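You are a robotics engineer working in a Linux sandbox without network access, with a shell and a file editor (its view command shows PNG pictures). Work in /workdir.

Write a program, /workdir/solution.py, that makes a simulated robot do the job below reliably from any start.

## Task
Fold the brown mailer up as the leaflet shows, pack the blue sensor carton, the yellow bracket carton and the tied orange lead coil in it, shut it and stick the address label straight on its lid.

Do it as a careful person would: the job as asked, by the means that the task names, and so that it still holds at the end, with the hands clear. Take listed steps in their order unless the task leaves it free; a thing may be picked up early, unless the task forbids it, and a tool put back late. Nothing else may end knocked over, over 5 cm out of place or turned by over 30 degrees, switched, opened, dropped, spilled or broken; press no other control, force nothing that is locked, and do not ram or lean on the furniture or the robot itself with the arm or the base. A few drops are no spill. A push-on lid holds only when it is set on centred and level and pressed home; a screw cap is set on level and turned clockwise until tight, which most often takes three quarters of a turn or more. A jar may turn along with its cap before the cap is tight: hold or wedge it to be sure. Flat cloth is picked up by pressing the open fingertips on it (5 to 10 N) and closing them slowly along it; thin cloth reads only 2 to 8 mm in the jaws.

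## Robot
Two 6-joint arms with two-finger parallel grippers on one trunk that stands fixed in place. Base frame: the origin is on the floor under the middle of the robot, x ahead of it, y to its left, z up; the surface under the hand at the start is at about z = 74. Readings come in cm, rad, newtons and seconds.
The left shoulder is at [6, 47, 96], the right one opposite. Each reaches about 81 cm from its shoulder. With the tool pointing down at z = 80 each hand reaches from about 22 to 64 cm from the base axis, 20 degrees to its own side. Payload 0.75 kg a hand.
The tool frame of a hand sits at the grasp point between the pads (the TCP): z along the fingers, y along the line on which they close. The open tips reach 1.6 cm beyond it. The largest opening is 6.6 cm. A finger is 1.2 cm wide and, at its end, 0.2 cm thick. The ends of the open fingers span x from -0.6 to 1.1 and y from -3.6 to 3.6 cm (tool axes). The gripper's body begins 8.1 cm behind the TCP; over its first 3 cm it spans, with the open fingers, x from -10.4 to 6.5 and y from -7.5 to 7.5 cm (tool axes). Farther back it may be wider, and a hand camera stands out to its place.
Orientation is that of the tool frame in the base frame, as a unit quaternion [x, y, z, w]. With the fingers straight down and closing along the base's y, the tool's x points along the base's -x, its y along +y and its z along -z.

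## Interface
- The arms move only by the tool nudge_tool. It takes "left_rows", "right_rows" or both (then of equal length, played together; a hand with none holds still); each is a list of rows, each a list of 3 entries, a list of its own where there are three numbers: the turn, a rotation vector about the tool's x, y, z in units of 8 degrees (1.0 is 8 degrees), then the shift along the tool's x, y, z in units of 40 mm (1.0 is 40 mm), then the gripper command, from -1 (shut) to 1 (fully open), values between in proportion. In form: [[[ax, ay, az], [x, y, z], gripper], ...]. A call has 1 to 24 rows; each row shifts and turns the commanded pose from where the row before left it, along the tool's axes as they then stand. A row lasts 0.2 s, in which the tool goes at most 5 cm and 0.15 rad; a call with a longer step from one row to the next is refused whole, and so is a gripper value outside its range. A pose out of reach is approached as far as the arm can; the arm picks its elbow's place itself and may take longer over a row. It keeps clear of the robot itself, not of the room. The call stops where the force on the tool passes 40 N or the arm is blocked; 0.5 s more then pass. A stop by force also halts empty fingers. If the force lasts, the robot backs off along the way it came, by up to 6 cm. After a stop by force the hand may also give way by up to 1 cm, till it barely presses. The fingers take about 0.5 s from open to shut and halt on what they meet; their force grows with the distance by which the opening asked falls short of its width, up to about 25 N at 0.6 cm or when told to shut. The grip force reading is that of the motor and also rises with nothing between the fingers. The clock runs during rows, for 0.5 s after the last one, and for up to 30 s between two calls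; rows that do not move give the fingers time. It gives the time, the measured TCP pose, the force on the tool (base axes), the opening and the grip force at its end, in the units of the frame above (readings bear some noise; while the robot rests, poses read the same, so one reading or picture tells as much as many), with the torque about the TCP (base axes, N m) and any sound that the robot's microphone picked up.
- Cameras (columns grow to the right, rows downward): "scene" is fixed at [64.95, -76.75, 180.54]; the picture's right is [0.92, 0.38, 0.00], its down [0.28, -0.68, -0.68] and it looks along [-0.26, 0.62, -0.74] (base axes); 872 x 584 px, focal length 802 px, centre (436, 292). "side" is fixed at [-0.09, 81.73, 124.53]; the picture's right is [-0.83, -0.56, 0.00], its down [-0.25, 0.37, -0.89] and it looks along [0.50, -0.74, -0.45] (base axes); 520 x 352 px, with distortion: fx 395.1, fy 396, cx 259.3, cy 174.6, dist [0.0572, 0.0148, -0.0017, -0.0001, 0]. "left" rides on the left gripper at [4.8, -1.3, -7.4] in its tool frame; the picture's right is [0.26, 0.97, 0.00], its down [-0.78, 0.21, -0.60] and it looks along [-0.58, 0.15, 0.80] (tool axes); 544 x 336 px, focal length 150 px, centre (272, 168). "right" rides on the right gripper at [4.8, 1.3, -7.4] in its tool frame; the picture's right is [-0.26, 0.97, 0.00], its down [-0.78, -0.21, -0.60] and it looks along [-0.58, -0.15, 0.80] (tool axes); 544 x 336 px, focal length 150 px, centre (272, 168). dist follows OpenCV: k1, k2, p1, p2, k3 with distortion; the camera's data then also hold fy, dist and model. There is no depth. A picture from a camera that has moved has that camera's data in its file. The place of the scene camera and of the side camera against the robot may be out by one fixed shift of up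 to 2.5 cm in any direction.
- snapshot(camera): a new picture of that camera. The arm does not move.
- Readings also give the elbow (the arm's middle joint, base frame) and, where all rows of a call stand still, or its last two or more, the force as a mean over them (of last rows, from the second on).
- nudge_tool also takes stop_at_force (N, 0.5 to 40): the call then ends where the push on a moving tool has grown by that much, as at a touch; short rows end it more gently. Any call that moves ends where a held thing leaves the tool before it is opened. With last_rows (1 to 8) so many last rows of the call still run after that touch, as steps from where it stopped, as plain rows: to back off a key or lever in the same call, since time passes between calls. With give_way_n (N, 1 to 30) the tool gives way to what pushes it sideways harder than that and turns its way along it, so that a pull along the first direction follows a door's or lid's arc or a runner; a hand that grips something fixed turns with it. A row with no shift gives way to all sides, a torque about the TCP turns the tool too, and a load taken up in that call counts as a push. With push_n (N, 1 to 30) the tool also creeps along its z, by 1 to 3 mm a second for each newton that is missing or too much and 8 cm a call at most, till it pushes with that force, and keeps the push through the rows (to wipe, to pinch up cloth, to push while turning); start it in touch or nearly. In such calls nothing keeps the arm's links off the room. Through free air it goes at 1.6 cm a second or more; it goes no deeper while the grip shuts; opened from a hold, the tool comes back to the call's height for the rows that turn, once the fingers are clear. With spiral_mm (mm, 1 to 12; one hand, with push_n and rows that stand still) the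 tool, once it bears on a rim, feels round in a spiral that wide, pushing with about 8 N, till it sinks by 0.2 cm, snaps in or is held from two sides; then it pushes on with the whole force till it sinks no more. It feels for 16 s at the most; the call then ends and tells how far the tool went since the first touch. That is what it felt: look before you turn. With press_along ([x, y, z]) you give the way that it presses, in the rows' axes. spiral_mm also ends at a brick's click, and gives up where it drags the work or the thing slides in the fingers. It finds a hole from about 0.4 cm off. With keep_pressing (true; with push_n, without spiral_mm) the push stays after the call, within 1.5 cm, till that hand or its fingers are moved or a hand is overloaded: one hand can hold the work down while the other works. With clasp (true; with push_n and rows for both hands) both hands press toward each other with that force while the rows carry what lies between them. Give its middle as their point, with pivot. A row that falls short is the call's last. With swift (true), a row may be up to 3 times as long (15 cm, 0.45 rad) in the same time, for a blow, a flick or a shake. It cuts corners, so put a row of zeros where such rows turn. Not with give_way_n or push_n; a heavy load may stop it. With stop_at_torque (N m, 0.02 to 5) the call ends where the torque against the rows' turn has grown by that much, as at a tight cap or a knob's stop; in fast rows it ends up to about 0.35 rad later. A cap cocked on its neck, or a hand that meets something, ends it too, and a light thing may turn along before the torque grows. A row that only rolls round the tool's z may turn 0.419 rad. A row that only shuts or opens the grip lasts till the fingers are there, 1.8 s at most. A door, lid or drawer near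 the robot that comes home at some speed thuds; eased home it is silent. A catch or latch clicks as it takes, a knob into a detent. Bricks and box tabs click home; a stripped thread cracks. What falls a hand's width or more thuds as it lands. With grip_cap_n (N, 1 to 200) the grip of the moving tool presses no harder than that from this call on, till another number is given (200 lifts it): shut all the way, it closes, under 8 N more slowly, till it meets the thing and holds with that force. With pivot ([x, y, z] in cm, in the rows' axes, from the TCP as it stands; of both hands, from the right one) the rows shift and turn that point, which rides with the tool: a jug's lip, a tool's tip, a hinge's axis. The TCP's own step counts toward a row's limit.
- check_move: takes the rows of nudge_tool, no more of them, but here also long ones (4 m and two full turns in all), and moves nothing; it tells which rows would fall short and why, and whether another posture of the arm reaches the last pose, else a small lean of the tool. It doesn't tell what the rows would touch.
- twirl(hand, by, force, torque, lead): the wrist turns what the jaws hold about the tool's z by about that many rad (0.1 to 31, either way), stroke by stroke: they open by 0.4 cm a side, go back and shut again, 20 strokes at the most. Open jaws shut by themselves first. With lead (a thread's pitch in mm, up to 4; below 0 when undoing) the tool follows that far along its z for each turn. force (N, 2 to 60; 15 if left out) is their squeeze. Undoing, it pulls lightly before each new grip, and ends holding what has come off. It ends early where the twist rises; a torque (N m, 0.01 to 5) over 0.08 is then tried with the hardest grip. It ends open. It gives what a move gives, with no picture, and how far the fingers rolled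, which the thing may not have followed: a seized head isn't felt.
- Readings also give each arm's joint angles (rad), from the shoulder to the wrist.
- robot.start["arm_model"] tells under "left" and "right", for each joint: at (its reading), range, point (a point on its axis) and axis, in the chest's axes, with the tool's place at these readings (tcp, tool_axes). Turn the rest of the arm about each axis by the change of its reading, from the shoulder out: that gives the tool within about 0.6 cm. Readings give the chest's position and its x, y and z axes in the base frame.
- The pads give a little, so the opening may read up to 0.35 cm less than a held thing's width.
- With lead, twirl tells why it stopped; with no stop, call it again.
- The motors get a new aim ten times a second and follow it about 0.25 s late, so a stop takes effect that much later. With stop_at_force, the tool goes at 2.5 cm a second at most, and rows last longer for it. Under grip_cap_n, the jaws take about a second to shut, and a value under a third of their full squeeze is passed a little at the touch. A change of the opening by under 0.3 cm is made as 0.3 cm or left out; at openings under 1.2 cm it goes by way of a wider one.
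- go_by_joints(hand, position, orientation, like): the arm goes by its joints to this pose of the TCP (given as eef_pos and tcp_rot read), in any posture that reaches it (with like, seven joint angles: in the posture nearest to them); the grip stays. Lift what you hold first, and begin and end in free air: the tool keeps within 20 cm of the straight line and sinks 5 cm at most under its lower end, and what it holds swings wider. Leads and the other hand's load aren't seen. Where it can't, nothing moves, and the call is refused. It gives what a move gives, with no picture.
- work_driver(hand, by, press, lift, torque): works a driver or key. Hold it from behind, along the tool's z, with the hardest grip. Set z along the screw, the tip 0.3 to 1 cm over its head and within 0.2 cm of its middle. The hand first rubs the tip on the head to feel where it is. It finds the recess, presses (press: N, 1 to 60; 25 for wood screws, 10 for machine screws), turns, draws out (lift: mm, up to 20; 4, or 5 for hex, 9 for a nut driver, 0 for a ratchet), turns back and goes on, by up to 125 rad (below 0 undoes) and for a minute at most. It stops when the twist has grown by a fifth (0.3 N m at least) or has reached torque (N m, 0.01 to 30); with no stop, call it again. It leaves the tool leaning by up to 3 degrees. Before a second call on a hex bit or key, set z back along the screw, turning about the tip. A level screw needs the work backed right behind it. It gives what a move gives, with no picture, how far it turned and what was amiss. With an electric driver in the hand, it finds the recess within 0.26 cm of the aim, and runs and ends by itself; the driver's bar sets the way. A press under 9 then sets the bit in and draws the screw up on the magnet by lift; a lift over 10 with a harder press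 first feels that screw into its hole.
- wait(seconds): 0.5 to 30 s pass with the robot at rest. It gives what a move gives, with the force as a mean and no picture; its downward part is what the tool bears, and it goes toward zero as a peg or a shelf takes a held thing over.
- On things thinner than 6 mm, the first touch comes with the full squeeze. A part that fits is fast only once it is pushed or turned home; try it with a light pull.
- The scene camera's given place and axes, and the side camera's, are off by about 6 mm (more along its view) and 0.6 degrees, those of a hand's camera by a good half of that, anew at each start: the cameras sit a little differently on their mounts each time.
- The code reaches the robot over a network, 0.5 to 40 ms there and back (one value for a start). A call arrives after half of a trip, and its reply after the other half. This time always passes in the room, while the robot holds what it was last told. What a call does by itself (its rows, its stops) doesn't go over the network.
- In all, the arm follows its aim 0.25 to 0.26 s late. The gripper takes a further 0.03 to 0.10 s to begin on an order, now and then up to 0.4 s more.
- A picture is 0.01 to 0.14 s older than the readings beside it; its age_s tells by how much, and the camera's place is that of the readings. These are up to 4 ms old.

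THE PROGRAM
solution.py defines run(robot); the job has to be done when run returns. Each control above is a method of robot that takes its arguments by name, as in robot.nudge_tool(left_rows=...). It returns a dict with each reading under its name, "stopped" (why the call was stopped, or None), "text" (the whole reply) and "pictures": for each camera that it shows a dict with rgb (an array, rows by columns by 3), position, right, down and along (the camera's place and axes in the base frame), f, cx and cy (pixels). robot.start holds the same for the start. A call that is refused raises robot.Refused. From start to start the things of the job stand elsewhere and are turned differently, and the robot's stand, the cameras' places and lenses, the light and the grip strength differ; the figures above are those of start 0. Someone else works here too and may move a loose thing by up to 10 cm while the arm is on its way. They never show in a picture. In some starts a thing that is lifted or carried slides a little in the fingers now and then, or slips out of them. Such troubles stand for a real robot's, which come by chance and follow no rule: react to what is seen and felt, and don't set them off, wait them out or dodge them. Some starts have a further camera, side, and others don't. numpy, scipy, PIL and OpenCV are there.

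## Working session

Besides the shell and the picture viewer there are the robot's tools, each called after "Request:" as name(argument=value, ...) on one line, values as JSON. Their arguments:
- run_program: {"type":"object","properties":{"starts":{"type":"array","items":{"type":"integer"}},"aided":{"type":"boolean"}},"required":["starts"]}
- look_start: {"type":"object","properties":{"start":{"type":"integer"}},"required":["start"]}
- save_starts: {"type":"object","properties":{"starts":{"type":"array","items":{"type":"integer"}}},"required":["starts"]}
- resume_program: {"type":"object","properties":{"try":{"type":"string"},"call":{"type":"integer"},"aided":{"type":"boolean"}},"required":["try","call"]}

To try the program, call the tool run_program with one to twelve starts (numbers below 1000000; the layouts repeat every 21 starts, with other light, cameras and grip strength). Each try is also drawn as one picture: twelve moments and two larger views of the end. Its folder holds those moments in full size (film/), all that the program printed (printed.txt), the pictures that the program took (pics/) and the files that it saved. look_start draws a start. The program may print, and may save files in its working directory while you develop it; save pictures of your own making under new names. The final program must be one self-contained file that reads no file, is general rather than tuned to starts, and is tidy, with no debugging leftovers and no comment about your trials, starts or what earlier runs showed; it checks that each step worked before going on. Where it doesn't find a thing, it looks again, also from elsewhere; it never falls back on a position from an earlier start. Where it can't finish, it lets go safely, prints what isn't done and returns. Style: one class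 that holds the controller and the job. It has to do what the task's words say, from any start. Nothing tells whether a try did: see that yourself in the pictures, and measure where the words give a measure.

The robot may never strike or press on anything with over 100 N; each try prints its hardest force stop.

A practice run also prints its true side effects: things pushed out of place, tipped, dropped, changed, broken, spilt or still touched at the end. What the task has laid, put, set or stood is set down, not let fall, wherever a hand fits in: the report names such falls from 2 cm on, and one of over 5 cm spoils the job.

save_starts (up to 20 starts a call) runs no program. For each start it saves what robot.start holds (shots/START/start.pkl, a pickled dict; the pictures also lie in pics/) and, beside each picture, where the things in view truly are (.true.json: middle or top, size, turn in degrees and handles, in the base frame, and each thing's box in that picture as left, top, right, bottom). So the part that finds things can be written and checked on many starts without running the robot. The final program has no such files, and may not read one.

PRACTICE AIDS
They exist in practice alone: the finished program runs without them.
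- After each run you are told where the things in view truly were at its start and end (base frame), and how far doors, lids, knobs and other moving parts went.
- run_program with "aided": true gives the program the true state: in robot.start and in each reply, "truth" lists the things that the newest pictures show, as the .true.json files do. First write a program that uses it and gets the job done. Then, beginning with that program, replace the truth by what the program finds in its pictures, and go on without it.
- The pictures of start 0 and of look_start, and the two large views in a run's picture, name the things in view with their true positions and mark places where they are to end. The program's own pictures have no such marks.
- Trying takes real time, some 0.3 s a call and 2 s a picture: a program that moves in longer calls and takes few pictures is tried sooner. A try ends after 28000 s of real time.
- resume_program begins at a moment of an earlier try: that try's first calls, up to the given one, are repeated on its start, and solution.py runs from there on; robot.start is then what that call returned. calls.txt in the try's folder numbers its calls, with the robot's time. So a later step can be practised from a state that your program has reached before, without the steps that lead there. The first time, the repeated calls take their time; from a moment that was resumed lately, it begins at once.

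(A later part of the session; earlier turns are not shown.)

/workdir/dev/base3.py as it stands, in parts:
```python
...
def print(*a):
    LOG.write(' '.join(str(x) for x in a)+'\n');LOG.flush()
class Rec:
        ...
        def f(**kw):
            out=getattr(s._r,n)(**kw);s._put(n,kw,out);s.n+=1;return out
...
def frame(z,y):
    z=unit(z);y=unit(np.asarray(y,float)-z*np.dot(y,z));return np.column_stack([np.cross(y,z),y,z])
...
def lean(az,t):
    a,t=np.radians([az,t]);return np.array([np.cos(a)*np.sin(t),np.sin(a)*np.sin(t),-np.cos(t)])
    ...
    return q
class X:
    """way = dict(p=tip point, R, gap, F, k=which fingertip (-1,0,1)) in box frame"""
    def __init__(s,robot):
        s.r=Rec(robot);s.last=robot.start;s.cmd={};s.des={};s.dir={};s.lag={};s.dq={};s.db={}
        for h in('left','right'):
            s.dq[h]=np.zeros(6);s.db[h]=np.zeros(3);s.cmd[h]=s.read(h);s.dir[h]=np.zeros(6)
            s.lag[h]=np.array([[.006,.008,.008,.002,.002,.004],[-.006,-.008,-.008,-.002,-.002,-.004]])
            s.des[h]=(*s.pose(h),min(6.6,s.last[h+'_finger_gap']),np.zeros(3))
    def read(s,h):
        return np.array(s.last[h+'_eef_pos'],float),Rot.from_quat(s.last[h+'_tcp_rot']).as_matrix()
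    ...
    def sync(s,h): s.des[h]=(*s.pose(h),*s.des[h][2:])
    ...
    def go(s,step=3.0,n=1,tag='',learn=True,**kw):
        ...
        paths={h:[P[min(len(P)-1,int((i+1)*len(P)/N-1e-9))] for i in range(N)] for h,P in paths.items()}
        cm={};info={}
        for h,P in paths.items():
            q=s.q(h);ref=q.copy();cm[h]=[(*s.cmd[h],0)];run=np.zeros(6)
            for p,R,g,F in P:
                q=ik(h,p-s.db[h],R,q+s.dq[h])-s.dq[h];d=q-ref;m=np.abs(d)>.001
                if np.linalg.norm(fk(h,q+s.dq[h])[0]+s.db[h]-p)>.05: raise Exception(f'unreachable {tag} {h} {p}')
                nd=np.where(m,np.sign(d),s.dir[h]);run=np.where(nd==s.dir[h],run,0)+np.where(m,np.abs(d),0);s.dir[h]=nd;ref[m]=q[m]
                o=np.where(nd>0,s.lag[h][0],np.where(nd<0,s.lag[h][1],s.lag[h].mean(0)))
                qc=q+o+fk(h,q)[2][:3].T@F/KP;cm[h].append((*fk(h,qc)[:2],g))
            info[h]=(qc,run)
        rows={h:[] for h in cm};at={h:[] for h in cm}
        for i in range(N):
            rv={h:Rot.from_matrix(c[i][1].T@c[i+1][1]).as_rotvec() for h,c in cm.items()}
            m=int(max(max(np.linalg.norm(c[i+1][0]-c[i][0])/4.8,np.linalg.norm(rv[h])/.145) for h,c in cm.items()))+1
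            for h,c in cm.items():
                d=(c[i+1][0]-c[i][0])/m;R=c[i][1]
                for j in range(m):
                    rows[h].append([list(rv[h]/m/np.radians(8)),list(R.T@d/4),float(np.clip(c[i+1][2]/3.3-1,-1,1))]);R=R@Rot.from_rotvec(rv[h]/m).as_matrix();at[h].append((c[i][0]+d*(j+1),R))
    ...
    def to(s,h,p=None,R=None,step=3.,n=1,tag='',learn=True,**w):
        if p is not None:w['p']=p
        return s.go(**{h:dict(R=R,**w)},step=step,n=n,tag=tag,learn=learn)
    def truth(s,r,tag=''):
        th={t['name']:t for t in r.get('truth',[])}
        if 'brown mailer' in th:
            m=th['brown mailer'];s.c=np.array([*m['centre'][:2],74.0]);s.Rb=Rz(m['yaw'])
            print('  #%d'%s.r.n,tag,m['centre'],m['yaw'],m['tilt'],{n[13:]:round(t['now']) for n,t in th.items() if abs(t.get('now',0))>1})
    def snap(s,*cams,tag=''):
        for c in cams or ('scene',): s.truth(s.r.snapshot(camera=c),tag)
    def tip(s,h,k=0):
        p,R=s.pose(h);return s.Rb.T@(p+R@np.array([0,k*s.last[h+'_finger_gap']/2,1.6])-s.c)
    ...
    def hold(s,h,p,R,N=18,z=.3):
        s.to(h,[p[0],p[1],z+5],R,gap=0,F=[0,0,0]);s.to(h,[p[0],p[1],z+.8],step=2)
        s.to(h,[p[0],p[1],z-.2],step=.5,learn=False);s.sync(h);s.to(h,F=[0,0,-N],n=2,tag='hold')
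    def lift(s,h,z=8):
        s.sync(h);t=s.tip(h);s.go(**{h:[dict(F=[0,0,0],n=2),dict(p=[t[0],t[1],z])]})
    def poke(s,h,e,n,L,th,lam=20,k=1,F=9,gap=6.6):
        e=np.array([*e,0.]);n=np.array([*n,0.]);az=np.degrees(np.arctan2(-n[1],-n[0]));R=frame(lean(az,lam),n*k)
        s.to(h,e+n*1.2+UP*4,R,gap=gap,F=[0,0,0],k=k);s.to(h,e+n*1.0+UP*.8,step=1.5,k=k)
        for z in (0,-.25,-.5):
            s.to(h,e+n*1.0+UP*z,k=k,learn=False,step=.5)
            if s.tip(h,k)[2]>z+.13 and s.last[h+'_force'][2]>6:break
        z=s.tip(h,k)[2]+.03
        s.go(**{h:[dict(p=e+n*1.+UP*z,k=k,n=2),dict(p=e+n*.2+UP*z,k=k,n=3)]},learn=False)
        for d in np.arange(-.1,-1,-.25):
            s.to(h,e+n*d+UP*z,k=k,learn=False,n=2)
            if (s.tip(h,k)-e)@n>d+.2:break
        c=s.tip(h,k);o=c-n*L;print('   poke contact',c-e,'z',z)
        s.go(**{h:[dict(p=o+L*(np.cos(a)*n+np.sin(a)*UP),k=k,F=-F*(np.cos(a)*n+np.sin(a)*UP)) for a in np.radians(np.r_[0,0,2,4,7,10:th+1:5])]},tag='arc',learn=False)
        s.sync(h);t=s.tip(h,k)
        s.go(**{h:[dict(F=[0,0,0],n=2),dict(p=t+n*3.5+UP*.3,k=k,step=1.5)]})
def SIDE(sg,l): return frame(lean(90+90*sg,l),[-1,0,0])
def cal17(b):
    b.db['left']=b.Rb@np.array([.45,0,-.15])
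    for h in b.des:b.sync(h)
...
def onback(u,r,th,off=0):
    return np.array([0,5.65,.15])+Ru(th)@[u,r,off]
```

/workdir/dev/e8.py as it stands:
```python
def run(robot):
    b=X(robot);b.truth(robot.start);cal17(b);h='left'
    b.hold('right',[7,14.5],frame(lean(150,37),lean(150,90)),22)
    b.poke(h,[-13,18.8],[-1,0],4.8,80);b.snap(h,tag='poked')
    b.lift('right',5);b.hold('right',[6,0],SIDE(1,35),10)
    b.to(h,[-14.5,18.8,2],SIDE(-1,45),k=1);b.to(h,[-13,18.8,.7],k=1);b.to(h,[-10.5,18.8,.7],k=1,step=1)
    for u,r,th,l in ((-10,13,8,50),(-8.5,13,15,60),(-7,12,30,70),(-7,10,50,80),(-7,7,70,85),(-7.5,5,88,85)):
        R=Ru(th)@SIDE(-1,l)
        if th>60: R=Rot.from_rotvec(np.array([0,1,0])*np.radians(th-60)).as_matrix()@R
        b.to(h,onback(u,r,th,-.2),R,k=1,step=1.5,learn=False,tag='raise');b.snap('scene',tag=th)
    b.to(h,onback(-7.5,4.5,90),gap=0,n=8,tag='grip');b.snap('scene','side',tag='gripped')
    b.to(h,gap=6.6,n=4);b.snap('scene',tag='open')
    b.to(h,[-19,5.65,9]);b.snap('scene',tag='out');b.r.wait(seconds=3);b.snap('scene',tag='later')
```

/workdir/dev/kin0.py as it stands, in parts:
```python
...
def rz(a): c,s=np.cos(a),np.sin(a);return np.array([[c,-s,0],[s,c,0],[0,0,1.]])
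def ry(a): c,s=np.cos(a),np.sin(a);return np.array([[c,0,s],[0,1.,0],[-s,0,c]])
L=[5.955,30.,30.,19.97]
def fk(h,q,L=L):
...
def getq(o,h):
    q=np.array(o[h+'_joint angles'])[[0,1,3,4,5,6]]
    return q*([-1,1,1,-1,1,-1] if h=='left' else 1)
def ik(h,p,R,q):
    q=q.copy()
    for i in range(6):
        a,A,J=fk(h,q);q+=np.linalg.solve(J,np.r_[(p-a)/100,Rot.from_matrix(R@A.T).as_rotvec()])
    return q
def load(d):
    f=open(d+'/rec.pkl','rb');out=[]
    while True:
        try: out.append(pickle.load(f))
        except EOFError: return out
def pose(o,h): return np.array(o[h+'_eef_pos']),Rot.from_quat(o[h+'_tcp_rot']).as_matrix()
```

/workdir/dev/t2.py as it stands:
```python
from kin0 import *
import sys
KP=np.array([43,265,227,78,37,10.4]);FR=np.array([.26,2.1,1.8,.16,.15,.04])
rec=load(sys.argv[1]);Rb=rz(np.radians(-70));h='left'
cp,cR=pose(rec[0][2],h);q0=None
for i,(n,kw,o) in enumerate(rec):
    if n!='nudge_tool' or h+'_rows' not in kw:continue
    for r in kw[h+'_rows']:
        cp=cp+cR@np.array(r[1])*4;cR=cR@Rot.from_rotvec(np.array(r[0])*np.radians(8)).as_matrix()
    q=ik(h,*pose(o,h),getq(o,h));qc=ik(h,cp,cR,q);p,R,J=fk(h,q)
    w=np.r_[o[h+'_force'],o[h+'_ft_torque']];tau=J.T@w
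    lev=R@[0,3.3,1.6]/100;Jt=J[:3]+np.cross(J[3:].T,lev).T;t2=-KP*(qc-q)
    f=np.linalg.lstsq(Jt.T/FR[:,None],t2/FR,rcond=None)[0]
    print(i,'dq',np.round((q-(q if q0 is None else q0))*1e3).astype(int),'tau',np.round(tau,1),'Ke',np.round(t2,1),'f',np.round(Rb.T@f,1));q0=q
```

```bash
cd /workdir/dev; python3 - <<'E'
from kin0 import *
rec=load('../runs/014_start17')
for i in(12,13,15):
    n,kw,o=rec[i];print(i,[np.round(np.r_[r[0],r[1]],3) for r in kw['left_rows']],[ (k,v) for k,v in o.items() if not k.startswith(('left_','right_')) and k not in('text','truth')])
print(rec[13][2]['text'][:700])
E
for r in 010 011; do echo $r; python3 t2.py ../runs/${r}_start17 | sed -n 3,14p; done
```

```text
12 [array([ 0.022, -0.04 , -0.   , -0.027, -0.045,  0.011]), array([-0.022,  0.04 , -0.   ,  0.028, -0.014,  0.011])] [('stopped', None), ('time', 15.3), ("left joints allow a turn about the tool's z of", [3.491, -2.443]), ('chest position', [-0.05, 0.02, 96.0]), ('chest axes', [[1.0, 0.0, 0.0005], [0.0, 1.0, -0.0001], [-0.0005, 0.0001, 1.0]])]
13 [array([ 0.137, -0.043,  0.225,  0.264, -0.287, -0.083]), array([ 0.099, -0.04 ,  0.121,  0.116, -0.209, -0.008])] [('stopped', None), ('time', 16.2), ("left joints allow a turn about the tool's z of", [3.491, -2.443]), ('chest position', [-0.06, 0.02, 96.0]), ('chest axes', [[1.0, 0.0, 0.0006], [0.0, 1.0, -0.0002], [-0.0006, 0.0002, 1.0]])]
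15 [array([-0.026,  0.045, -0.001,  0.031,  0.01 , -0.023]), array([-0.021, -0.005, -0.03 , -0.003,  0.007, -0.023])] [('stopped', None), ('time', 17.2), ("left joints allow a turn about the tool's z of", [3.491, -2.443]), ('chest position', [-0.05, 0.02, 96.0]), ('chest axes', [[1.0, 0.0, 0.0005], [0.0, 1.0, -0.0001], [-0.0005, 0.0001, 1.0]])]
time: 16.2
left_eef_pos: [48.71, 20.14, 76.75]
left_tcp_rot: [-0.168, 0.97, -0.169, 0.036]
left_force: [-1.7, 10.9, 4.1]
left_ft_torque: [0.47, 0.41, -0.03]
left_finger_gap: 6.59
left_finger_force: 0.2
left_joint angles: [0.471, 0.663, 0.0, 1.656, 0.414, 0.597, 0.497]
left_elbow: [26.59, 36.49, 116.0]
right_eef_pos: [50.25, 1.18, 75.31]
right_tcp_rot: [0.085, 0.944, 0.319, 0.02]
right_force: [-0.9, -1.2, 25.4]
right_ft_torque: [0.25, -0.11, -0.11]
right_finger_gap: 0.0
right_finger_force: 24.9
right_joint angles: [0.707, 1.073, 0.0, 0.979, 0.677, 0.686, 0.44]
right_elbow: [28.19, -27.99, 105.08]
left joints allow a turn about the tool's z of: [3.491, -2.443]
chest position: [-0.06, 0.02, 96.
010
7 dq [ -1  18   1 -12 -15  14] tau [ 0.1 -1.3 -1.1 -0.1 -0.3 -0. ] Ke [ 0.4 -1.9 -2.2  1.1  0.2 -0.1] f [-3.8 -0.1  3.6]
8 dq [  0   1   2 -10  -3  14] tau [ 0.8 -2.3 -0.2  0.2  0.3  0. ] Ke [ 0.4 -3.5 -1.7  1.   0.3 -0.1] f [-4.5 -0.3  6.1]
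9 dq [0 0 0 0 0 0] tau [ 0.5 -0.5 -1.   0.1 -0.4  0.1] Ke [ 0.4  2.4 -1.7 -0.1  0.1  0.1] f [-0.3  0.9 -3.3]
10 dq [ -8   5 -14  15   0 -28] tau [0.1 0.3 1.5 0.1 0.6 0. ] Ke [ 0.3 -2.3  1.8  0.2 -0.2  0. ] f [-0.2  0.9  1.5]
11 dq [ -2   6 -12  16   8 -18] tau [0.5 0.1 1.3 0.2 0.5 0. ] Ke [ 0.4 -1.9  1.1  0.9 -0.1 -0.1] f [-2.1  0.7 -0.2]
12 dq [-1  2 -3  4  3 -4] tau [ 1.2 -1.2  2.2  0.4  1.1 -0. ] Ke [ 0.5 -2.4  2.5  0.6 -0.1 -0. ] f [-1.9  1.  -0. ]
13 dq [  0   3  -8  14  12 -15] tau [ 0.9 -0.5  3.1  0.5  1.5 -0. ] Ke [ 0.6 -2.7  2.6  1.2  0.3 -0. ] f [-4.5  0.6 -0.5]
14 dq [ -30  -55 -110  143  153 -180] tau [ 1.8 -4.1  1.5  0.7  1.8  0.1] Ke [ 1.4 -5.1  2.7  0.2  0.4  0.2] f [-4.5  1.7  6.7]
15 dq [-10   4 -26  24  15 -41] tau [ 1.6 -4.8  0.5  0.4  1.5 -0. ] Ke [ 1.1 -6.1  0.9  1.3  0.4 -0.1] f [-5.9  0.9  8. ]
17 dq [ 53 -80 145 -80 -62 128] tau [ 0.   0.1 -1.3 -0.1 -0.7 -0. ] Ke [-0.1  3.6 -1.3  0.4 -0.  -0.1] f [ 0.7  0.3 -6.8]
19 dq [  127    72   250 -1434   -65  1549] tau [-0.2 -0.8 -0.8 -0.1  0.3 -0. ] Ke [-0.2 -3.3 -3.1  3.1 -0.3 -0.3] f [-25.2 -14.6  12.1]
20 dq [-51  36 -71  15 -29 -72] tau [-0.1  0.1  1.   0.2  0.1  0.1] Ke [ 0.2 -3.1  1.   1.3 -0.1 -0.1] f [-12.3  -5.6   7.2]
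011
7 dq [  0  29  -7 -95 -12 100] tau [ 0.1 -0.6  0.2 -0.   0.2 -0. ] Ke [ 0.3 -2.1  0.5  2.  -0.  -0.2] f [-10.3  -0.5   3.5]
8 dq [  0   2   4 -62  -4  64] tau [ 0.6 -3.6 -0.5  0.1  0.1  0. ] Ke [ 0.4 -4.1 -2.2  0.7 -0.   0. ] f [-5.1  0.1 13.8]
9 dq [ -14    6  -26  130    3 -147] tau [0.2 0.1 1.1 0.1 0.2 0. ] Ke [ 0.3 -2.9  1.5  1.5 -0.3 -0.1] f [-5.5  0.8  3.5]
10 dq [ -2   7  -7  13   1 -19] tau [0.  0.3 1.9 0.2 0.4 0.1] Ke [ 0.5 -2.3  2.1  0.5 -0.3 -0. ] f [-2.7  1.3  2.9]
11 dq [ -1   2  -5  32   4 -30] tau [0.7 0.1 3.5 0.3 0.7 0. ] Ke [ 0.6 -2.8  2.9  1.5 -0.2 -0.1] f [-6.5  1.3  2.5]
12 dq [ -45 -100 -144  536  212 -594] tau [ 1.4 -3.3  1.7  0.4  1.6 -0. ] Ke [ 1.  -5.4  2.4  1.4  0.3 -0. ] f [-6.4  2.1  8.1]
13 dq [ 50 -79 115 -49 -21  96] tau [-0.1  0.  -1.2 -0.1 -0.5 -0. ] Ke [-0.2  3.3 -2.3  1.  -0.1 -0.1] f [ 0.5  0.8 -9. ]
15 dq [  226   118   319 -1855   139  2082] tau [-0.3 -0.4 -0.7 -0.   0.4 -0. ] Ke [-0.2 -2.8 -3.8  1.2 -0.5 -0.2] f [-11.2  -6.4  12.5]
16 dq [ -14  110  -24 -124   63  129] tau [-0.  -0.   0.8  0.1 -0.1 -0.1] Ke [ 0.5 -3.5 -0.5  1.4 -0.5 -0.2] f [-18.3  -7.3  26.3]
17 dq [-32  10 -18 -32   8 -11] tau [ 1.  -0.   4.8  0.5 -1.   0.1] Ke [ 1.1 -3.2  3.1  1.  -0.5  0.1] f [-14.   -2.2  18.2]
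19 dq [ -7   4  -3 -40 139  30] tau [ 0.3 -0.8 -0.1 -0.   0.2  0. ] Ke [-0.1 -3.2 -2.3  0.3 -0.7 -0.1] f [-4.1 -1.9  0.2]
21 dq [-80 -82 -37 -34 -62 -78] tau [ 0.4  1.4  1.4  0.1 -0.8  0.1] Ke [ 0.3  2.   1.8 -0.4 -0.2  0.2] f [  8.6   4.5 -10.7]
```

```bash
cd /workdir/dev; cat > t3.py <<'E'
from kin0 import *
def grav(h,q):
    p,R,J=fk(h,q);s=np.array([6,47 if h=='left' else -47,96.]);R1=rz(q[0])@ry(q[1]);e=s+R1@[L[0],0,L[1]];w=e+(R1@ry(q[2]))[:,2]*30;g=np.array([0,0,-1.]);A=J[3:].T
    ms=[((s+e)/2,8,2),((e+w)/2,7,3),(p-R[:,2]*11-R[:,0]*1,8,6)];O=[s,s,e,w,w,w]
    return np.array([sum(A[j]@np.cross(c-O[j],g*m)/100 for c,m,k in ms if j<k) for j in range(6)])
for st in('2','7','17'):
  for h in('left','right'):
    D=[]
    for d in sorted(glob.glob(f'../runs/*_start{st}')):
        try: rec=load(d)
        except: continue
        cp,cR=pose(rec[0][2],h);qp=ik(h,cp,cR,getq(rec[0][2],h))
        for i,(n,kw,o) in enumerate(rec):
            if n=='go_by_joints' or o.get('stopped') or any('reach' in k for k in o) or 'push_n' in kw: break
            if n!='nudge_tool' or h+'_rows' not in kw:continue
            Q=[qp]
            for r in kw[h+'_rows']:
                cp=cp+cR@np.array(r[1])*4;cR=cR@Rot.from_rotvec(np.array(r[0])*np.radians(8)).as_matrix();Q.append(ik(h,cp,cR,Q[-1]))
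            q=ik(h,*pose(o,h),getq(o,h));qc=ik(h,cp,cR,q)
            if np.abs(o[h+'_force']).max()<5.5 and pose(o,h)[0][2]>76.6 and abs(q[4])>.35 and np.abs(qc-q).max()<.03:
                mv=q-qp;l=Q[-1]-Q[max(0,len(Q)-3)];D.append((qc-q,np.where((np.abs(mv)>.01)&(mv*l>0),np.sign(mv),0),grav(h,q)))
            qp=q
    if len(D)<8: continue
    e,s,g=map(np.array,zip(*D));print(st,h,len(D))
    for j in range(6):
        m=s[:,j]!=0;A=np.c_[s[m,j],s[m,j]*np.abs(g[m,j]),np.ones(m.sum()),g[m,j]][:,[0,2] if j in(0,5,3) else slice(None)]
        x=np.linalg.lstsq(A,e[m,j]*1e3,rcond=None)[0];print('   j',j,m.sum(),np.round(x,1),'rms %.1f'%(e[m,j]*1e3-A@x).std(),'g',np.round([g[m,j].min(),g[m,j].max()],1))
E
python3 t3.py
```

```text
17 left 187
   j 0 85 [ 5.9 -0.7] rms 3.0 g [0. 0.]
   j 1 78 [ 0.2  2.  13.5 -2.9] rms 2.5 g [3.6 7.1]
   j 2 108 [ 8.8 -0.3  6.  -1.1] rms 3.3 g [1.1 3.4]
   j 3 110 [ 1.6 -7.1] rms 7.8 g [-0.1  0.3]
   j 4 109 [  2.5  -0.2  -0.3 -16.7] rms 4.3 g [-0.7  0.3]
   j 5 116 [5.3 4.5] rms 7.5 g [-0.1  0. ]
17 right 102
   j 0 29 [4.6 0.7] rms 2.0 g [0. 0.]
   j 1 34 [ 0.1  2.  10.5 -2. ] rms 2.3 g [3.9 9. ]
   j 2 36 [ 4.6  1.5 -0.3 -0.3] rms 4.1 g [2.5 3.5]
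   j 3 32 [ 4.9 -5. ] rms 8.9 g [-0.3  0.2]
   j 4 37 [ 1.9  2.2 -6.1 21.8] rms 3.8 g [-0.1  0.3]
   j 5 42 [6.5 3.5] rms 6.7 g [0. 0.]
```

```bash
cd /workdir/dev; python3 - <<'E'
s=open('base3.py').read()
s=s.replace("class X:","""def friction(h,q):
    s=np.sin;a=q[1]+q[2];p,R,_=fk(h,q);r=(R[0,2]*np.cos(q[0])+R[1,2]*np.sin(q[0]))*.72
    el=.3*s(a)*11.5+r;sh=el+19*(.3*s(q[1])+.06*np.cos(q[1]))
    return np.array([5.5,.2+2*abs(sh),6+.8*abs(el),2,2.2,5])*1e-3
class X:""")
s=s.replace("s.lag[h]=np.array([[.006,.008,.008,.002,.002,.004],[-.006,-.008,-.008,-.002,-.002,-.004]])","s.lag[h]=np.zeros((2,6))")
s=s.replace("s.lag[h].mean(0)))\n","s.lag[h].mean(0)));fr=nd*friction(h,q);o=o+fr\n")
s=s.replace("info[h]=(qc,run)","info[h]=(qc-fr,run)")
a=s.index("        c=s.tip(h,k);o=c-n*L");b=s.index("        s.sync(h);t=s.tip(h,k)\n        s.go(**{h:[dict(F=[0,0,0],n=2),dict(p=t+n*3.5")
s=s[:a]+"""        c=s.tip(h,k);print('   poke contact',c-e,'z',z);side=np.cross(UP,n);fl=0
        s.sync(h);s.to(h,F=-F*n,k=k,n=2);o=s.tip(h,k)-n*L
        for i in range(14):
            t=s.tip(h,k)-o;a=np.arctan2(t[2],t@n);r=np.hypot(t[2],t@n);f=s.Rb.T@s.last[h+'_force'];d=lambda a:np.cos(a)*n+np.sin(a)*UP
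            print('    ang %.0f rad %.2f lat %.2f Fr %.1f Fl %.1f Ft %.1f'%(np.degrees(a),r-L,t@side,f@d(a),f@side,f@d(a+1.57)))
            if np.degrees(a)>th-6 or r<L-.8:break
            fl=np.clip(fl+.5*(f@side),-5,5);s.sync(h);da=min(np.radians(12 if a<.35 else 20),np.radians(th)-a)
            s.go(**{h:[dict(p=o+side*(t@side)+r*d(a+da*j/4),k=k,F=-F*d(a+da*j/4)+fl*side) for j in(1,2,3,4)]},learn=False)
"""+s[b:]
s=s.replace("k=1,F=9,gap","k=1,F=12,gap")
open('base3.py','w').write(s)
E
sed -i 's/,22)$/,25)/' e8.py; cat base3.py e8.py > ../solution.py
```

```text
(no output)
```

Request:
run_program(starts=[17], aided=true)

```text
start 17: the program ran to its end; ended at 49 s after 47 calls; force stops 0; side effects: pk box is still touched; picture: runs/015_start17/film.png
truly, at the start (base frame, cm): brown mailer middle [34.4, 3.7, 74.1], turned -70.0 degrees; blue sensor carton middle [29.4, 38.1, 74.9], turned 10.0 degrees; brown mailer inside top [34.8, 3.9, 74.3], turned -70.0 degrees; yellow bracket carton middle [45.1, 34.3, 74.9], turned 33.0 degrees; tied orange lead coil middle [55.9, 27.4, 74.8], turned -127.0 degrees; address label middle [49.5, -32.8, 81.5], turned -90.0 degrees; brown mailer right outer wall middle [38.7, -7.8, 74.1], turned to -0.0 degrees (shut 90.0, open 0.0); brown mailer front wall middle [26.4, 0.8, 74.1], turned to 0.0 degrees (shut 90.0, open 0.0); brown mailer right front ear middle [30.5, -10.0, 74.1], turned to -0.0 degrees (shut 90.0, open 0.0); brown mailer back wall middle [42.4, 6.7, 74.1], turned to -0.0 degrees (shut 90.0, open 0.0); brown mailer right wall top middle [39.8, -10.8, 74.1], turned to 0.0 degrees (shut 90.0, open 0.0); brown mailer right back ear middle [46.3, -4.1, 74.1], turned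 to 0.0 degrees (shut 90.0, open 0.0); brown mailer right inner wall middle [40.9, -13.8, 74.1], turned to 0.0 degrees (shut 90.0, open 0.0); brown mailer left outer wall middle [30.1, 15.2, 74.1], turned to -0.0 degrees (shut 90.0, open 0.0); brown mailer left front ear middle [22.5, 11.6, 74.1], turned to -0.0 degrees (shut 90.0, open 0.0); brown mailer lid middle [50.3, 9.6, 74.1], turned to -0.0 degrees (shut 90.0, open 0.0)
truly, at the end (base frame, cm): brown mailer middle [36.0, 4.8, 74.1], turned -82.0 degrees; blue sensor carton middle [29.4, 38.1, 74.9], turned 10.0 degrees; brown mailer inside top [36.4, 4.9, 74.3], turned -82.0 degrees; yellow bracket carton middle [45.1, 34.3, 74.9], turned 33.0 degrees; tied orange lead coil middle [63.8, 24.5, 74.8], turned -125.0 degrees; address label middle [49.5, -32.8, 81.5], turned -90.0 degrees; brown mailer right outer wall middle [37.8, -7.3, 74.2], turned to 0.0 degrees (shut 90.0, open 0.0); brown mailer right wall top middle [38.3, -10.5, 74.2], turned to -0.0 degrees (shut 90.0, open 0.0); brown mailer right back ear middle [46.0, -5.3, 74.2], turned to 0.2 degrees (shut 90.0, open 0.0); brown mailer right front ear middle [29.4, -7.8, 74.2], turned to 0.0 degrees (shut 90.0, open 0.0); brown mailer back wall middle [44.5, 6.1, 74.2], turned to 0.0 degrees (shut 90.0, open 0.0); brown mailer front wall middle [27.6, 3.6, 74.2], turned to 0.1 degrees (shut 90.0, open 0.0); brown mailer left inner wall middle [33.3, 23.3, 74.2], turned to -0.0 degrees (shut 90.0, open 0.0); brown mailer right inner wall middle [38.7, -13.6, 74.2], turned to -0.0 degrees (shut 90.0, open 0.0); brown mailer left wall top middle [33.7, 20.2, 74.2], turned to -0.0 degrees (shut 90.0, open 0.0); brown mailer left back ear middle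 [42.6, 17.4, 74.2], turned to 0.1 degrees (shut 90.0, open 0.0)
truly, parts that move: brown mailer right outer wall turns from 90 (shut) to 0 (open) degrees: -0 at the start, -0 to -0 on the way, 0 at the end; brown mailer front wall turns from 90 (shut) to 0 (open) degrees: 0 at the start, 0 to 0.1 on the way, 0.1 at the end; brown mailer right front ear turns from 90 (shut) to 0 (open) degrees: -0 at the start, -0 to 0.1 on the way, 0 at the end; brown mailer back wall turns from 90 (shut) to 0 (open) degrees: -0 at the start, -0.1 to -0 on the way, 0 at the end; brown mailer right wall top turns from 90 (shut) to 0 (open) degrees: 0 at the start, 0 to 0 on the way, -0 at the end; brown mailer right back ear turns from 90 (shut) to 0 (open) degrees: 0 at the start, 0 to 0.2 on the way, 0.2 at the end; brown mailer right inner wall turns from 90 (shut) to 0 (open) degrees: 0 at the start, 0 to 0 on the way, -0 at the end; brown mailer left outer wall turns from 90 (shut) to 0 (open) degrees: -0 at the start, -0 to -0 on the way, 0 at the end
```

```bash
cd /workdir; d=$(ls -d runs/* | tail -1); cut -c1-190 $d/log.txt; python3 sheet.py last scene 5 0.6 200,40,620,440
```

```text
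  #0  [34.4, 3.7, 74.1] -70.0 0 {}
4 hold   t=5 r tip[ 6.77 14.6   0.08] err[ 0.01  0.04 -0.12] F[-0.  2. 23.] gap 0.0 
   poke contact [-0.11  0.26 -0.03] z 0.0031482152786696804
    ang 0 rad 0.00 lat 0.00 Fr 17.1 Fl -0.2 Ft 2.3
    ang 6 rad -0.15 lat -0.08 Fr 13.4 Fl -3.1 Ft -4.3
    ang 11 rad -0.30 lat -0.40 Fr 13.9 Fl -2.1 Ft -4.5
    ang 15 rad -0.52 lat -0.84 Fr 14.1 Fl -2.5 Ft -5.3
    ang 23 rad -0.73 lat -1.58 Fr 10.2 Fl 0.1 Ft -5.2
    ang 35 rad -0.85 lat -2.08 Fr 7.7 Fl 0.7 Ft -5.4
  #18 poked [35.0, 4.8, 74.2] -76.0 0 {'left lid wing': 8}
23 hold   t=29 r tip[5.8 0.2 0.2] err[-0.07  0.12 -0.04] F[ 0. -2. 10.] gap 0.0 
27 raise  t=33 l tip[-7.68 18.05  4.3 ] err[ 0.21 -0.15  0.04] F[ 3.  3. -3.] gap 6.59 
  #28 8 [36.0, 4.8, 74.1] -82.0 0 {'left lid wing': 8}
29 raise  t=34 l tip[-6.77 17.41  6.12] err[ 0.08 -0.12  0.04] F[-1. -3.  3.] gap 6.59 
  #30 15 [36.0, 4.8, 74.1] -82.0 0 {'left lid wing': 8}
31 raise  t=36 l tip[-5.81 14.7   8.8 ] err[0.06 0.1  0.14] F[ 2.  4. -3.] gap 6.59 
  #32 30 [36.0, 4.8, 74.1] -82.0 0 {'left lid wing': 8}
33 raise  t=37 l tip[-6.25  9.84  9.89] err[0.18 0.09 0.12] F[1. 1. 2.] gap 6.59 
  #34 50 [36.0, 4.8, 74.1] -82.0 0 {'left lid wing': 8}
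35 raise  t=39 l tip[-6.31  5.27  7.96] err[0.21 0.13 0.24] F[ 1.  2. -4.] gap 6.59 
  #36 70 [36.0, 4.8, 74.1] -82.0 0 {}
37 raise  t=40 l tip[-7.11  2.84  5.35] err[0.08 0.1  0.23] F[ 1.  2. -2.] gap 6.59 
  #38 88 [36.0, 4.8, 74.1] -82.0 0 {}
39 grip   t=42 l tip[-7.47  5.78  4.61] err[ 0.04  0.12 -0.03] F[-1. -2.  0.] gap 0.0 
  #40 gripped [36.0, 4.8, 74.1] -82.0 0 {}
  #41 gripped [36.0, 4.8, 74.1] -82.0 0 {}
  #43 open [36.0, 4.8, 74.1] -82.0 0 {}
  #45 out [36.0, 4.8, 74.1] -82.0 0 {}
  #47 later [36.0, 4.8, 74.1] -82.0 0 {}
/workdir/runs/015_start17 10
```

```bash
cd /workdir/dev; python3 - <<'E'
s=open('base3.py').read()
s=s.replace("s.sync(h);s.to(h,F=-F*n,k=k,n=2);o=","oh='left' if h=='right' else 'right';F0=s.Rb.T@s.des[oh][3]\n        s.sync(h);s.go(**{h:dict(F=-F*n,k=k),oh:dict(F=F0+.6*F*n)},n=2);o=")
s=s.replace("for j in(1,2,3,4)]},learn=False)","for j in(1,2,3,4)],oh:dict(F=F0+.6*F*n*np.cos(a+da))},learn=False)")
s=s.replace("dict(p=t+n*3.5+UP*.3,k=k,step=1.5)]})","dict(p=t+n*3.5+UP*.3,k=k,step=1.5)],oh:[dict(F=F0,n=2),dict(n=3)]})")
s=s.replace("k=1,F=12,gap","k=1,F=11,gap")
open('base3.py','w').write(s)
E
cat base3.py e8.py > ../solution.py
```

```text
(no output)
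```

Request:
run_program(starts=[17], aided=true)

```text
start 17: the program ran to its end; ended at 57 s after 53 calls; force stops 0; side effects: pk box is still touched; picture: runs/016_start17/film.png
truly, at the start (base frame, cm): brown mailer middle [34.4, 3.7, 74.1], turned -70.0 degrees; blue sensor carton middle [29.4, 38.1, 74.9], turned 10.0 degrees; brown mailer inside top [34.8, 3.9, 74.3], turned -70.0 degrees; yellow bracket carton middle [45.1, 34.3, 74.9], turned 33.0 degrees; tied orange lead coil middle [55.9, 27.4, 74.8], turned -127.0 degrees; address label middle [49.5, -32.8, 81.5], turned -90.0 degrees; brown mailer right outer wall middle [38.7, -7.8, 74.1], turned to -0.0 degrees (shut 90.0, open 0.0); brown mailer front wall middle [26.4, 0.8, 74.1], turned to 0.0 degrees (shut 90.0, open 0.0); brown mailer right front ear middle [30.5, -10.0, 74.1], turned to -0.0 degrees (shut 90.0, open 0.0); brown mailer back wall middle [42.4, 6.7, 74.1], turned to -0.0 degrees (shut 90.0, open 0.0); brown mailer right wall top middle [39.8, -10.8, 74.1], turned to 0.0 degrees (shut 90.0, open 0.0); brown mailer right back ear middle [46.3, -4.1, 74.1], turned to 0.0 degrees (shut 90.0, open 0.0); brown mailer right inner wall middle [40.9, -13.8, 74.1], turned to 0.0 degrees (shut 90.0, open 0.0); brown mailer left outer wall middle [30.1, 15.2, 74.1], turned to -0.0 degrees (shut 90.0, open 0.0); brown mailer left front ear middle [22.5, 11.6, 74.1], turned to -0.0 degrees (shut 90.0, open 0.0); brown mailer lid middle [50.3, 9.6, 74.1], turned to -0.0 degrees (shut 90.0, open 0.0)
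truly, at the end (base frame, cm): brown mailer middle [33.7, 4.8, 74.1], turned -71.0 degrees; blue sensor carton middle [29.4, 38.1, 74.9], turned 10.0 degrees; brown mailer inside top [34.0, 4.9, 74.3], turned -71.0 degrees; yellow bracket carton middle [45.1, 34.3, 74.9], turned 33.0 degrees; tied orange lead coil middle [55.9, 27.4, 74.8], turned -127.0 degrees; address label middle [49.5, -32.8, 81.5], turned -90.0 degrees; brown mailer right outer wall middle [37.6, -6.8, 74.2], turned to 0.1 degrees (shut 90.0, open 0.0); brown mailer right wall top middle [38.7, -9.8, 74.2], turned to -0.0 degrees (shut 90.0, open 0.0); brown mailer right back ear middle [45.1, -3.4, 75.4], turned to 0.2 degrees (shut 90.0, open 0.0); brown mailer right front ear middle [29.4, -8.8, 74.2], turned to 0.2 degrees (shut 90.0, open 0.0); brown mailer back wall middle [41.5, 7.5, 75.5], turned to 27.2 degrees (shut 90.0, open 0.0); brown mailer front wall middle [25.6, 2.1, 74.2], turned to 0.2 degrees (shut 90.0, open 0.0); brown mailer left inner wall middle [27.6, 22.5, 74.2], turned to -0.0 degrees (shut 90.0, open 0.0); brown mailer right inner wall middle [39.7, -12.8, 74.2], turned to -0.0 degrees (shut 90.0, open 0.0); brown mailer left back ear middle [37.6, 18.3, 75.4], turned to 0.1 degrees (shut 90.0, open 0.0); brown mailer left wall top middle [28.6, 19.5, 74.2], turned to -0.0 degrees (shut 90.0, open 0.0)
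truly, parts that move: brown mailer right outer wall turns from 90 (shut) to 0 (open) degrees: -0 at the start, -0 to 0.2 on the way, 0.1 at the end; brown mailer front wall turns from 90 (shut) to 0 (open) degrees: 0 at the start, 0 to 0.2 on the way, 0.2 at the end; brown mailer right front ear turns from 90 (shut) to 0 (open) degrees: -0 at the start, -0 to 0.2 on the way, 0.2 at the end; brown mailer back wall turns from 90 (shut) to 0 (open) degrees: -0 at the start, -0.1 to 67.1 on the way, 27.2 at the end; brown mailer right wall top turns from 90 (shut) to 0 (open) degrees: 0 at the start, 0 to 0 on the way, -0 at the end; brown mailer right back ear turns from 90 (shut) to 0 (open) degrees: 0 at the start, 0 to 0.2 on the way, 0.2 at the end; brown mailer right inner wall turns from 90 (shut) to 0 (open) degrees: 0 at the start, 0 to 0 on the way, -0 at the end; brown mailer left outer wall turns from 90 (shut) to 0 (open) degrees: -0 at the start, -0 to -0 on the way, 0 at the end
```

```bash
cd /workdir; d=$(ls -d runs/* | tail -1); cut -c1-190 $d/log.txt; python3 sheet.py last scene 5 0.6 200,40,620,440
```

```text
  #0  [34.4, 3.7, 74.1] -70.0 0 {}
4 hold   t=5 r tip[ 6.79 14.51  0.09] err[ 0.02 -0.01 -0.1 ] F[-2.  2. 22.] gap 0.0 
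   poke contact [ 0.14  0.24 -0.03] z -0.006330356926711717
    ang 0 rad 0.00 lat 0.00 Fr 17.6 Fl -0.7 Ft 5.9
    ang 3 rad -0.04 lat -0.03 Fr 13.9 Fl -1.7 Ft -4.3
    ang 7 rad -0.07 lat -0.14 Fr 13.3 Fl -0.6 Ft -4.5
    ang 14 rad -0.28 lat -0.45 Fr 11.6 Fl -2.0 Ft -4.3
    ang 17 rad -0.34 lat -0.66 Fr 13.0 Fl -0.7 Ft -5.1
    ang 22 rad -0.43 lat -1.01 Fr 9.8 Fl 0.4 Ft -5.9
    ang 33 rad -0.58 lat -1.37 Fr 8.5 Fl -0.9 Ft -4.9
    ang 49 rad -0.50 lat -1.71 Fr 8.6 Fl 2.8 Ft -6.7
    ang 39 rad -0.70 lat -1.87 Fr 16.0 Fl 4.5 Ft -5.6
    ang 35 rad -0.76 lat -1.92 Fr 16.9 Fl 1.5 Ft -4.8
    ang 32 rad -0.80 lat -1.94 Fr 16.5 Fl 0.8 Ft -4.5
  #24 poked [34.4, 5.1, 74.2] -77.0 0 {'left lid wing': 17}
29 hold   t=36 r tip[6.   0.25 0.2 ] err[-0.03  0.09 -0.05] F[ 1. -3. 10.] gap 0.0 
33 raise  t=41 l tip[-8.16 18.38  4.13] err[-0.27  0.17 -0.12] F[ 1.  4. -3.] gap 6.59 
  #34 8 [34.5, 5.1, 74.1] -77.0 0 {'left lid wing': 27, 'back wall': 3, 'lid': 2}
35 raise  t=42 l tip[-7.04 17.58  5.78] err[-0.18  0.06 -0.27] F[-0.  1.  1.] gap 6.59 
  #36 15 [34.7, 5.1, 74.1] -79.0 0 {'left lid wing': 31, 'lid': 5, 'back wall': 8}
37 raise  t=43 l tip[-7.01 15.86  8.28] err[-1.12  1.21 -0.37] F[-3.  3.  0.] gap 6.59 
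  #38 30 [35.2, 5.0, 74.2] -81.0 0 {'left lid wing': 30, 'back wall': 19, 'lid': 9}
39 raise  t=44 l tip[-7.25 11.07  9.73] err[-0.81  1.27 -0.03] F[-2.  3. -0.] gap 6.59 
  #40 50 [35.2, 5.0, 74.1] -81.0 0 {'left lid wing': 20, 'lid': 9, 'back wall': 40}
41 raise  t=46 l tip[-7.37  7.1   8.11] err[-0.84  1.87  0.39] F[-2.  6. -2.] gap 6.59 
  #42 70 [35.0, 5.0, 74.1] -80.0 0 {'left lid wing': 18, 'back wall': 54, 'lid': 7}
43 raise  t=47 l tip[-7.96  4.36  5.38] err[-0.76  1.56  0.27] F[-3.  7. -3.] gap 6.59 
  #44 88 [34.3, 4.9, 74.1] -76.0 0 {'left lid wing': 22, 'back wall': 62, 'lid': 4}
45 grip   t=50 l tip[-7.75  6.57  5.15] err[-0.26  0.89  0.48] F[-7. -3.  7.] gap 0.78 
  #46 gripped [33.8, 4.8, 74.1] -72.0 0 {'left lid wing': 19, 'back wall': 67, 'lid': 5}
  #47 gripped [33.8, 4.8, 74.1] -72.0 0 {'left lid wing': 19, 'back wall': 67, 'lid': 5}
  #49 open [33.8, 4.8, 74.1] -72.0 0 {'left lid wing': 29, 'back wall': 50, 'lid': 2}
  #51 out [33.7, 4.8, 74.1] -71.0 0 {'back wall': 27}
  #53 later [33.7, 4.8, 74.1] -71.0 0 {'back wall': 27}
/workdir/runs/016_start17 10
```

```bash
cd /workdir/dev; cat > e10.py <<'E'
def run(robot):
    b=X(robot);b.truth(robot.start);cal17(b);h='left'
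    b.hold('right',[7,18.6],frame(lean(150,37),lean(150,90)),28)
    b.poke(h,[-13,18.6],[-1,0],4.8,80);b.snap(h,tag='poked')
    b.lift('right',5);b.snap(h);b.hold('right',[18,-1],SIDE(1,30),25)
    b.to(h,[-14.5,18.6,3],SIDE(-1,38),gap=0);b.to(h,[-13.5,18.6,1])
    W=[dict(p=[-11.8,18.6,1.2]),dict(p=[-10.8,18.6,3],R=SIDE(-1,50))]
    b.go(left=W,step=1,learn=False);b.snap('scene')
    def seg(L):
        b.go(left=[dict(p=onback(u,13,th,n),R=SIDE(-1,l)) for u,th,n,l in L],step=1.5,learn=False,tag='swing');b.snap('scene',tag=L[-1][1])
    seg([(-10,15,1,62),(-9.5,25,.5,70)])
    seg([(-9.2,t,0,70) for t in(40,55,70)])
    seg([(-9,t,0,65) for t in(85,100,115)])
    seg([(-8,130,0,55),(-7.5,145,0,45),(-7,160,0,38)])
    seg([(-7,170,0,36),(-7,177,0,36)])
    b.go(left=[dict(p=onback(-7,13,t),R=SIDE(-1,l)) for t,l in((160,38),(140,45),(120,55),(100,65),(75,70))],learn=False);b.to(h,onback(-18,13,75));b.snap('scene',tag='free')
    b.to(h,[-18,0,15],SIDE(-1,65));b.to(h,[-6,0,15]);
    for p in ([-6,8,15],[-6,12,13],[-6,14.5,10]):
        b.to(h,p,step=1.5,learn=False,tag='back');b.snap('scene',tag='back')
    b.to(h,[-6,11,14]);b.to(h,[-6,2,16]);b.snap('scene',tag='free')
E
cat base3.py e10.py > ../solution.py
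```

```text
(no output)
```

Request:
run_program(starts=[17], aided=true)

```text
start 17: the program ran to its end; ended at 53 s after 50 calls; force stops 0; side effects: pk box right inner is still touched; picture: runs/017_start17/film.png
truly, at the start (base frame, cm): brown mailer middle [34.4, 3.7, 74.1], turned -70.0 degrees; blue sensor carton middle [29.4, 38.1, 74.9], turned 10.0 degrees; brown mailer inside top [34.8, 3.9, 74.3], turned -70.0 degrees; yellow bracket carton middle [45.1, 34.3, 74.9], turned 33.0 degrees; tied orange lead coil middle [55.9, 27.4, 74.8], turned -127.0 degrees; address label middle [49.5, -32.8, 81.5], turned -90.0 degrees; brown mailer right outer wall middle [38.7, -7.8, 74.1], turned to -0.0 degrees (shut 90.0, open 0.0); brown mailer front wall middle [26.4, 0.8, 74.1], turned to 0.0 degrees (shut 90.0, open 0.0); brown mailer right front ear middle [30.5, -10.0, 74.1], turned to -0.0 degrees (shut 90.0, open 0.0); brown mailer back wall middle [42.4, 6.7, 74.1], turned to -0.0 degrees (shut 90.0, open 0.0); brown mailer right wall top middle [39.8, -10.8, 74.1], turned to 0.0 degrees (shut 90.0, open 0.0); brown mailer right back ear middle [46.3, -4.1, 74.1], turned to 0.0 degrees (shut 90.0, open 0.0); brown mailer right inner wall middle [40.9, -13.8, 74.1], turned to 0.0 degrees (shut 90.0, open 0.0); brown mailer left outer wall middle [30.1, 15.2, 74.1], turned to -0.0 degrees (shut 90.0, open 0.0); brown mailer left front ear middle [22.5, 11.6, 74.1], turned to -0.0 degrees (shut 90.0, open 0.0); brown mailer lid middle [50.3, 9.6, 74.1], turned to -0.0 degrees (shut 90.0, open 0.0)
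truly, at the end (base frame, cm): brown mailer middle [34.5, 2.5, 74.2], turned -72.0 degrees; blue sensor carton middle [29.4, 38.1, 74.9], turned 10.0 degrees; brown mailer inside top [34.9, 2.6, 74.3], turned -72.0 degrees; yellow bracket carton middle [45.1, 34.3, 74.9], turned 33.0 degrees; tied orange lead coil middle [55.9, 27.4, 74.8], turned -127.0 degrees; address label middle [49.5, -32.8, 81.5], turned -90.0 degrees; brown mailer right inner wall middle [40.3, -15.3, 74.1], turned to 0.7 degrees (shut 90.0, open 0.0); brown mailer right wall top middle [39.3, -12.3, 74.1], turned to -0.6 degrees (shut 90.0, open 0.0); brown mailer right outer wall middle [38.3, -9.2, 74.1], turned to -0.0 degrees (shut 90.0, open 0.0); brown mailer right front ear middle [30.1, -11.1, 74.2], turned to 0.0 degrees (shut 90.0, open 0.0); brown mailer right back ear middle [46.1, -5.9, 74.2], turned to 0.0 degrees (shut 90.0, open 0.0); brown mailer left outer wall middle [30.8, 14.1, 74.2], turned to 0.0 degrees (shut 90.0, open 0.0); brown mailer left back ear middle [39.0, 16.0, 74.2], turned to -0.0 degrees (shut 90.0, open 0.0); brown mailer left wall top middle [29.8, 17.2, 74.2], turned to 0.0 degrees (shut 90.0, open 0.0); brown mailer back wall middle [42.7, 5.1, 74.2], turned to -0.0 degrees (shut 90.0, open 0.0); brown mailer right lid wing middle [53.9, -2.1, 74.2], turned to 0.1 degrees (shut 90.0, open 0.0)
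truly, parts that move: brown mailer right outer wall turns from 90 (shut) to 0 (open) degrees: -0 at the start, -0.1 to -0 on the way, -0 at the end; brown mailer front wall turns from 90 (shut) to 0 (open) degrees: 0 at the start, 0 to 0 on the way, 0 at the end; brown mailer right front ear turns from 90 (shut) to 0 (open) degrees: -0 at the start, -0 to -0 on the way, 0 at the end; brown mailer back wall turns from 90 (shut) to 0 (open) degrees: -0 at the start, -0 to -0 on the way, -0 at the end; brown mailer right wall top turns from 90 (shut) to 0 (open) degrees: 0 at the start, -0.6 to 0 on the way, -0.6 at the end; brown mailer right back ear turns from 90 (shut) to 0 (open) degrees: 0 at the start, 0 to 0 on the way, 0 at the end; brown mailer right inner wall turns from 90 (shut) to 0 (open) degrees: 0 at the start, 0 to 0.7 on the way, 0.7 at the end; brown mailer left outer wall turns from 90 (shut) to 0 (open) degrees: -0 at the start, -0 to -0 on the way, 0 at the end
```

```bash
cd /workdir; d=$(ls -d runs/* | tail -1); cut -c1-190 $d/log.txt; python3 sheet.py last scene 6 0.55 200,40,620,440
```

```text
  #0  [34.4, 3.7, 74.1] -70.0 0 {}
!!! None [('right hand out of reach, approached as far as the arm can', 'row 3 (row 3: joint 2 at its end (1 is at the shoulder); short by 0.8 cm and 0.0 rad)')]
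!!! None [('right hand out of reach, approached as far as the arm can', 'row 1 (row 1: joint 2 at its end (1 is at the shoulder); short by 0.6 cm and 0.0 rad)')]
!!! None [('right hand out of reach, approached as far as the arm can', 'row 1 (row 1: joint 2 at its end (1 is at the shoulder); short by 3.2 cm and 0.07 rad)')]
4 hold   t=5 r tip[ 6.94 17.7   0.24] err[0. 0. 0.] F[-0.  2.  0.] gap 0.0 
   poke contact [0.38 0.22 0.01] z 0.013272235668124494
    ang 0 rad 0.00 lat 0.00 Fr 2.6 Fl 0.8 Ft 0.0
    ang 43 rad -2.58 lat 2.68 Fr -0.4 Fl -0.3 Ft -2.4
  #16 poked [34.5, 2.4, 74.2] -72.0 0 {}
  #18  [34.5, 2.4, 74.2] -72.0 0 {}
22 hold   t=26 r tip[17.92 -0.68  0.23] err[ 0.02  0.05 -0.05] F[  4. -11.  32.] gap 0.0 
  #26  [34.5, 2.4, 74.2] -72.0 0 {}
27 swing  t=31 l tip[-9.39 17.28  6.08] err[ 0.11  0.05 -0.01] F[1. 0. 2.] gap 0.0 
  #28 25 [34.5, 2.4, 74.2] -72.0 0 {}
29 swing  t=33 l tip[-9.27 10.4  12.4 ] err[-0.06  0.28  0.04] F[ 1.  2. -3.] gap 0.0 
  #30 70 [34.5, 2.4, 74.2] -72.0 0 {}
31 swing  t=36 l tip[-9.1   0.6  11.92] err[-0.1   0.42 -0.01] F[1. 0. 1.] gap 0.0 
  #32 115 [34.5, 2.4, 74.2] -72.0 0 {}
33 swing  t=38 l tip[-7.24 -6.02  4.43] err[-0.23  0.52 -0.16] F[-3.  0.  2.] gap 0.0 
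  #34 160 [34.5, 2.4, 74.2] -72.0 0 {}
35 swing  t=39 l tip[-7.14 -6.63  0.8 ] err[-0.13  0.67 -0.02] F[-2.  0.  2.] gap 0.0 
  #36 177 [34.5, 2.4, 74.2] -72.0 0 {}
  #39 free [34.5, 2.4, 74.2] -72.0 0 {}
42 back   t=48 l tip[-6.02  8.07 14.95] err[-0.02  0.07 -0.05] F[-2. -2.  1.] gap 0.0 
  #43 back [34.5, 2.4, 74.2] -72.0 0 {}
44 back   t=49 l tip[-6.01 12.03 12.84] err[-0.01  0.03 -0.16] F[-2. -3.  1.] gap 0.0 
  #45 back [34.5, 2.4, 74.2] -72.0 0 {}
46 back   t=50 l tip[-5.98 14.53  9.84] err[ 0.02  0.03 -0.15] F[-2. -2.  1.] gap 0.0 
  #47 back [34.5, 2.5, 74.2] -72.0 0 {}
  #50 free [34.5, 2.5, 74.2] -72.0 0 {}
/workdir/runs/017_start17 11
```

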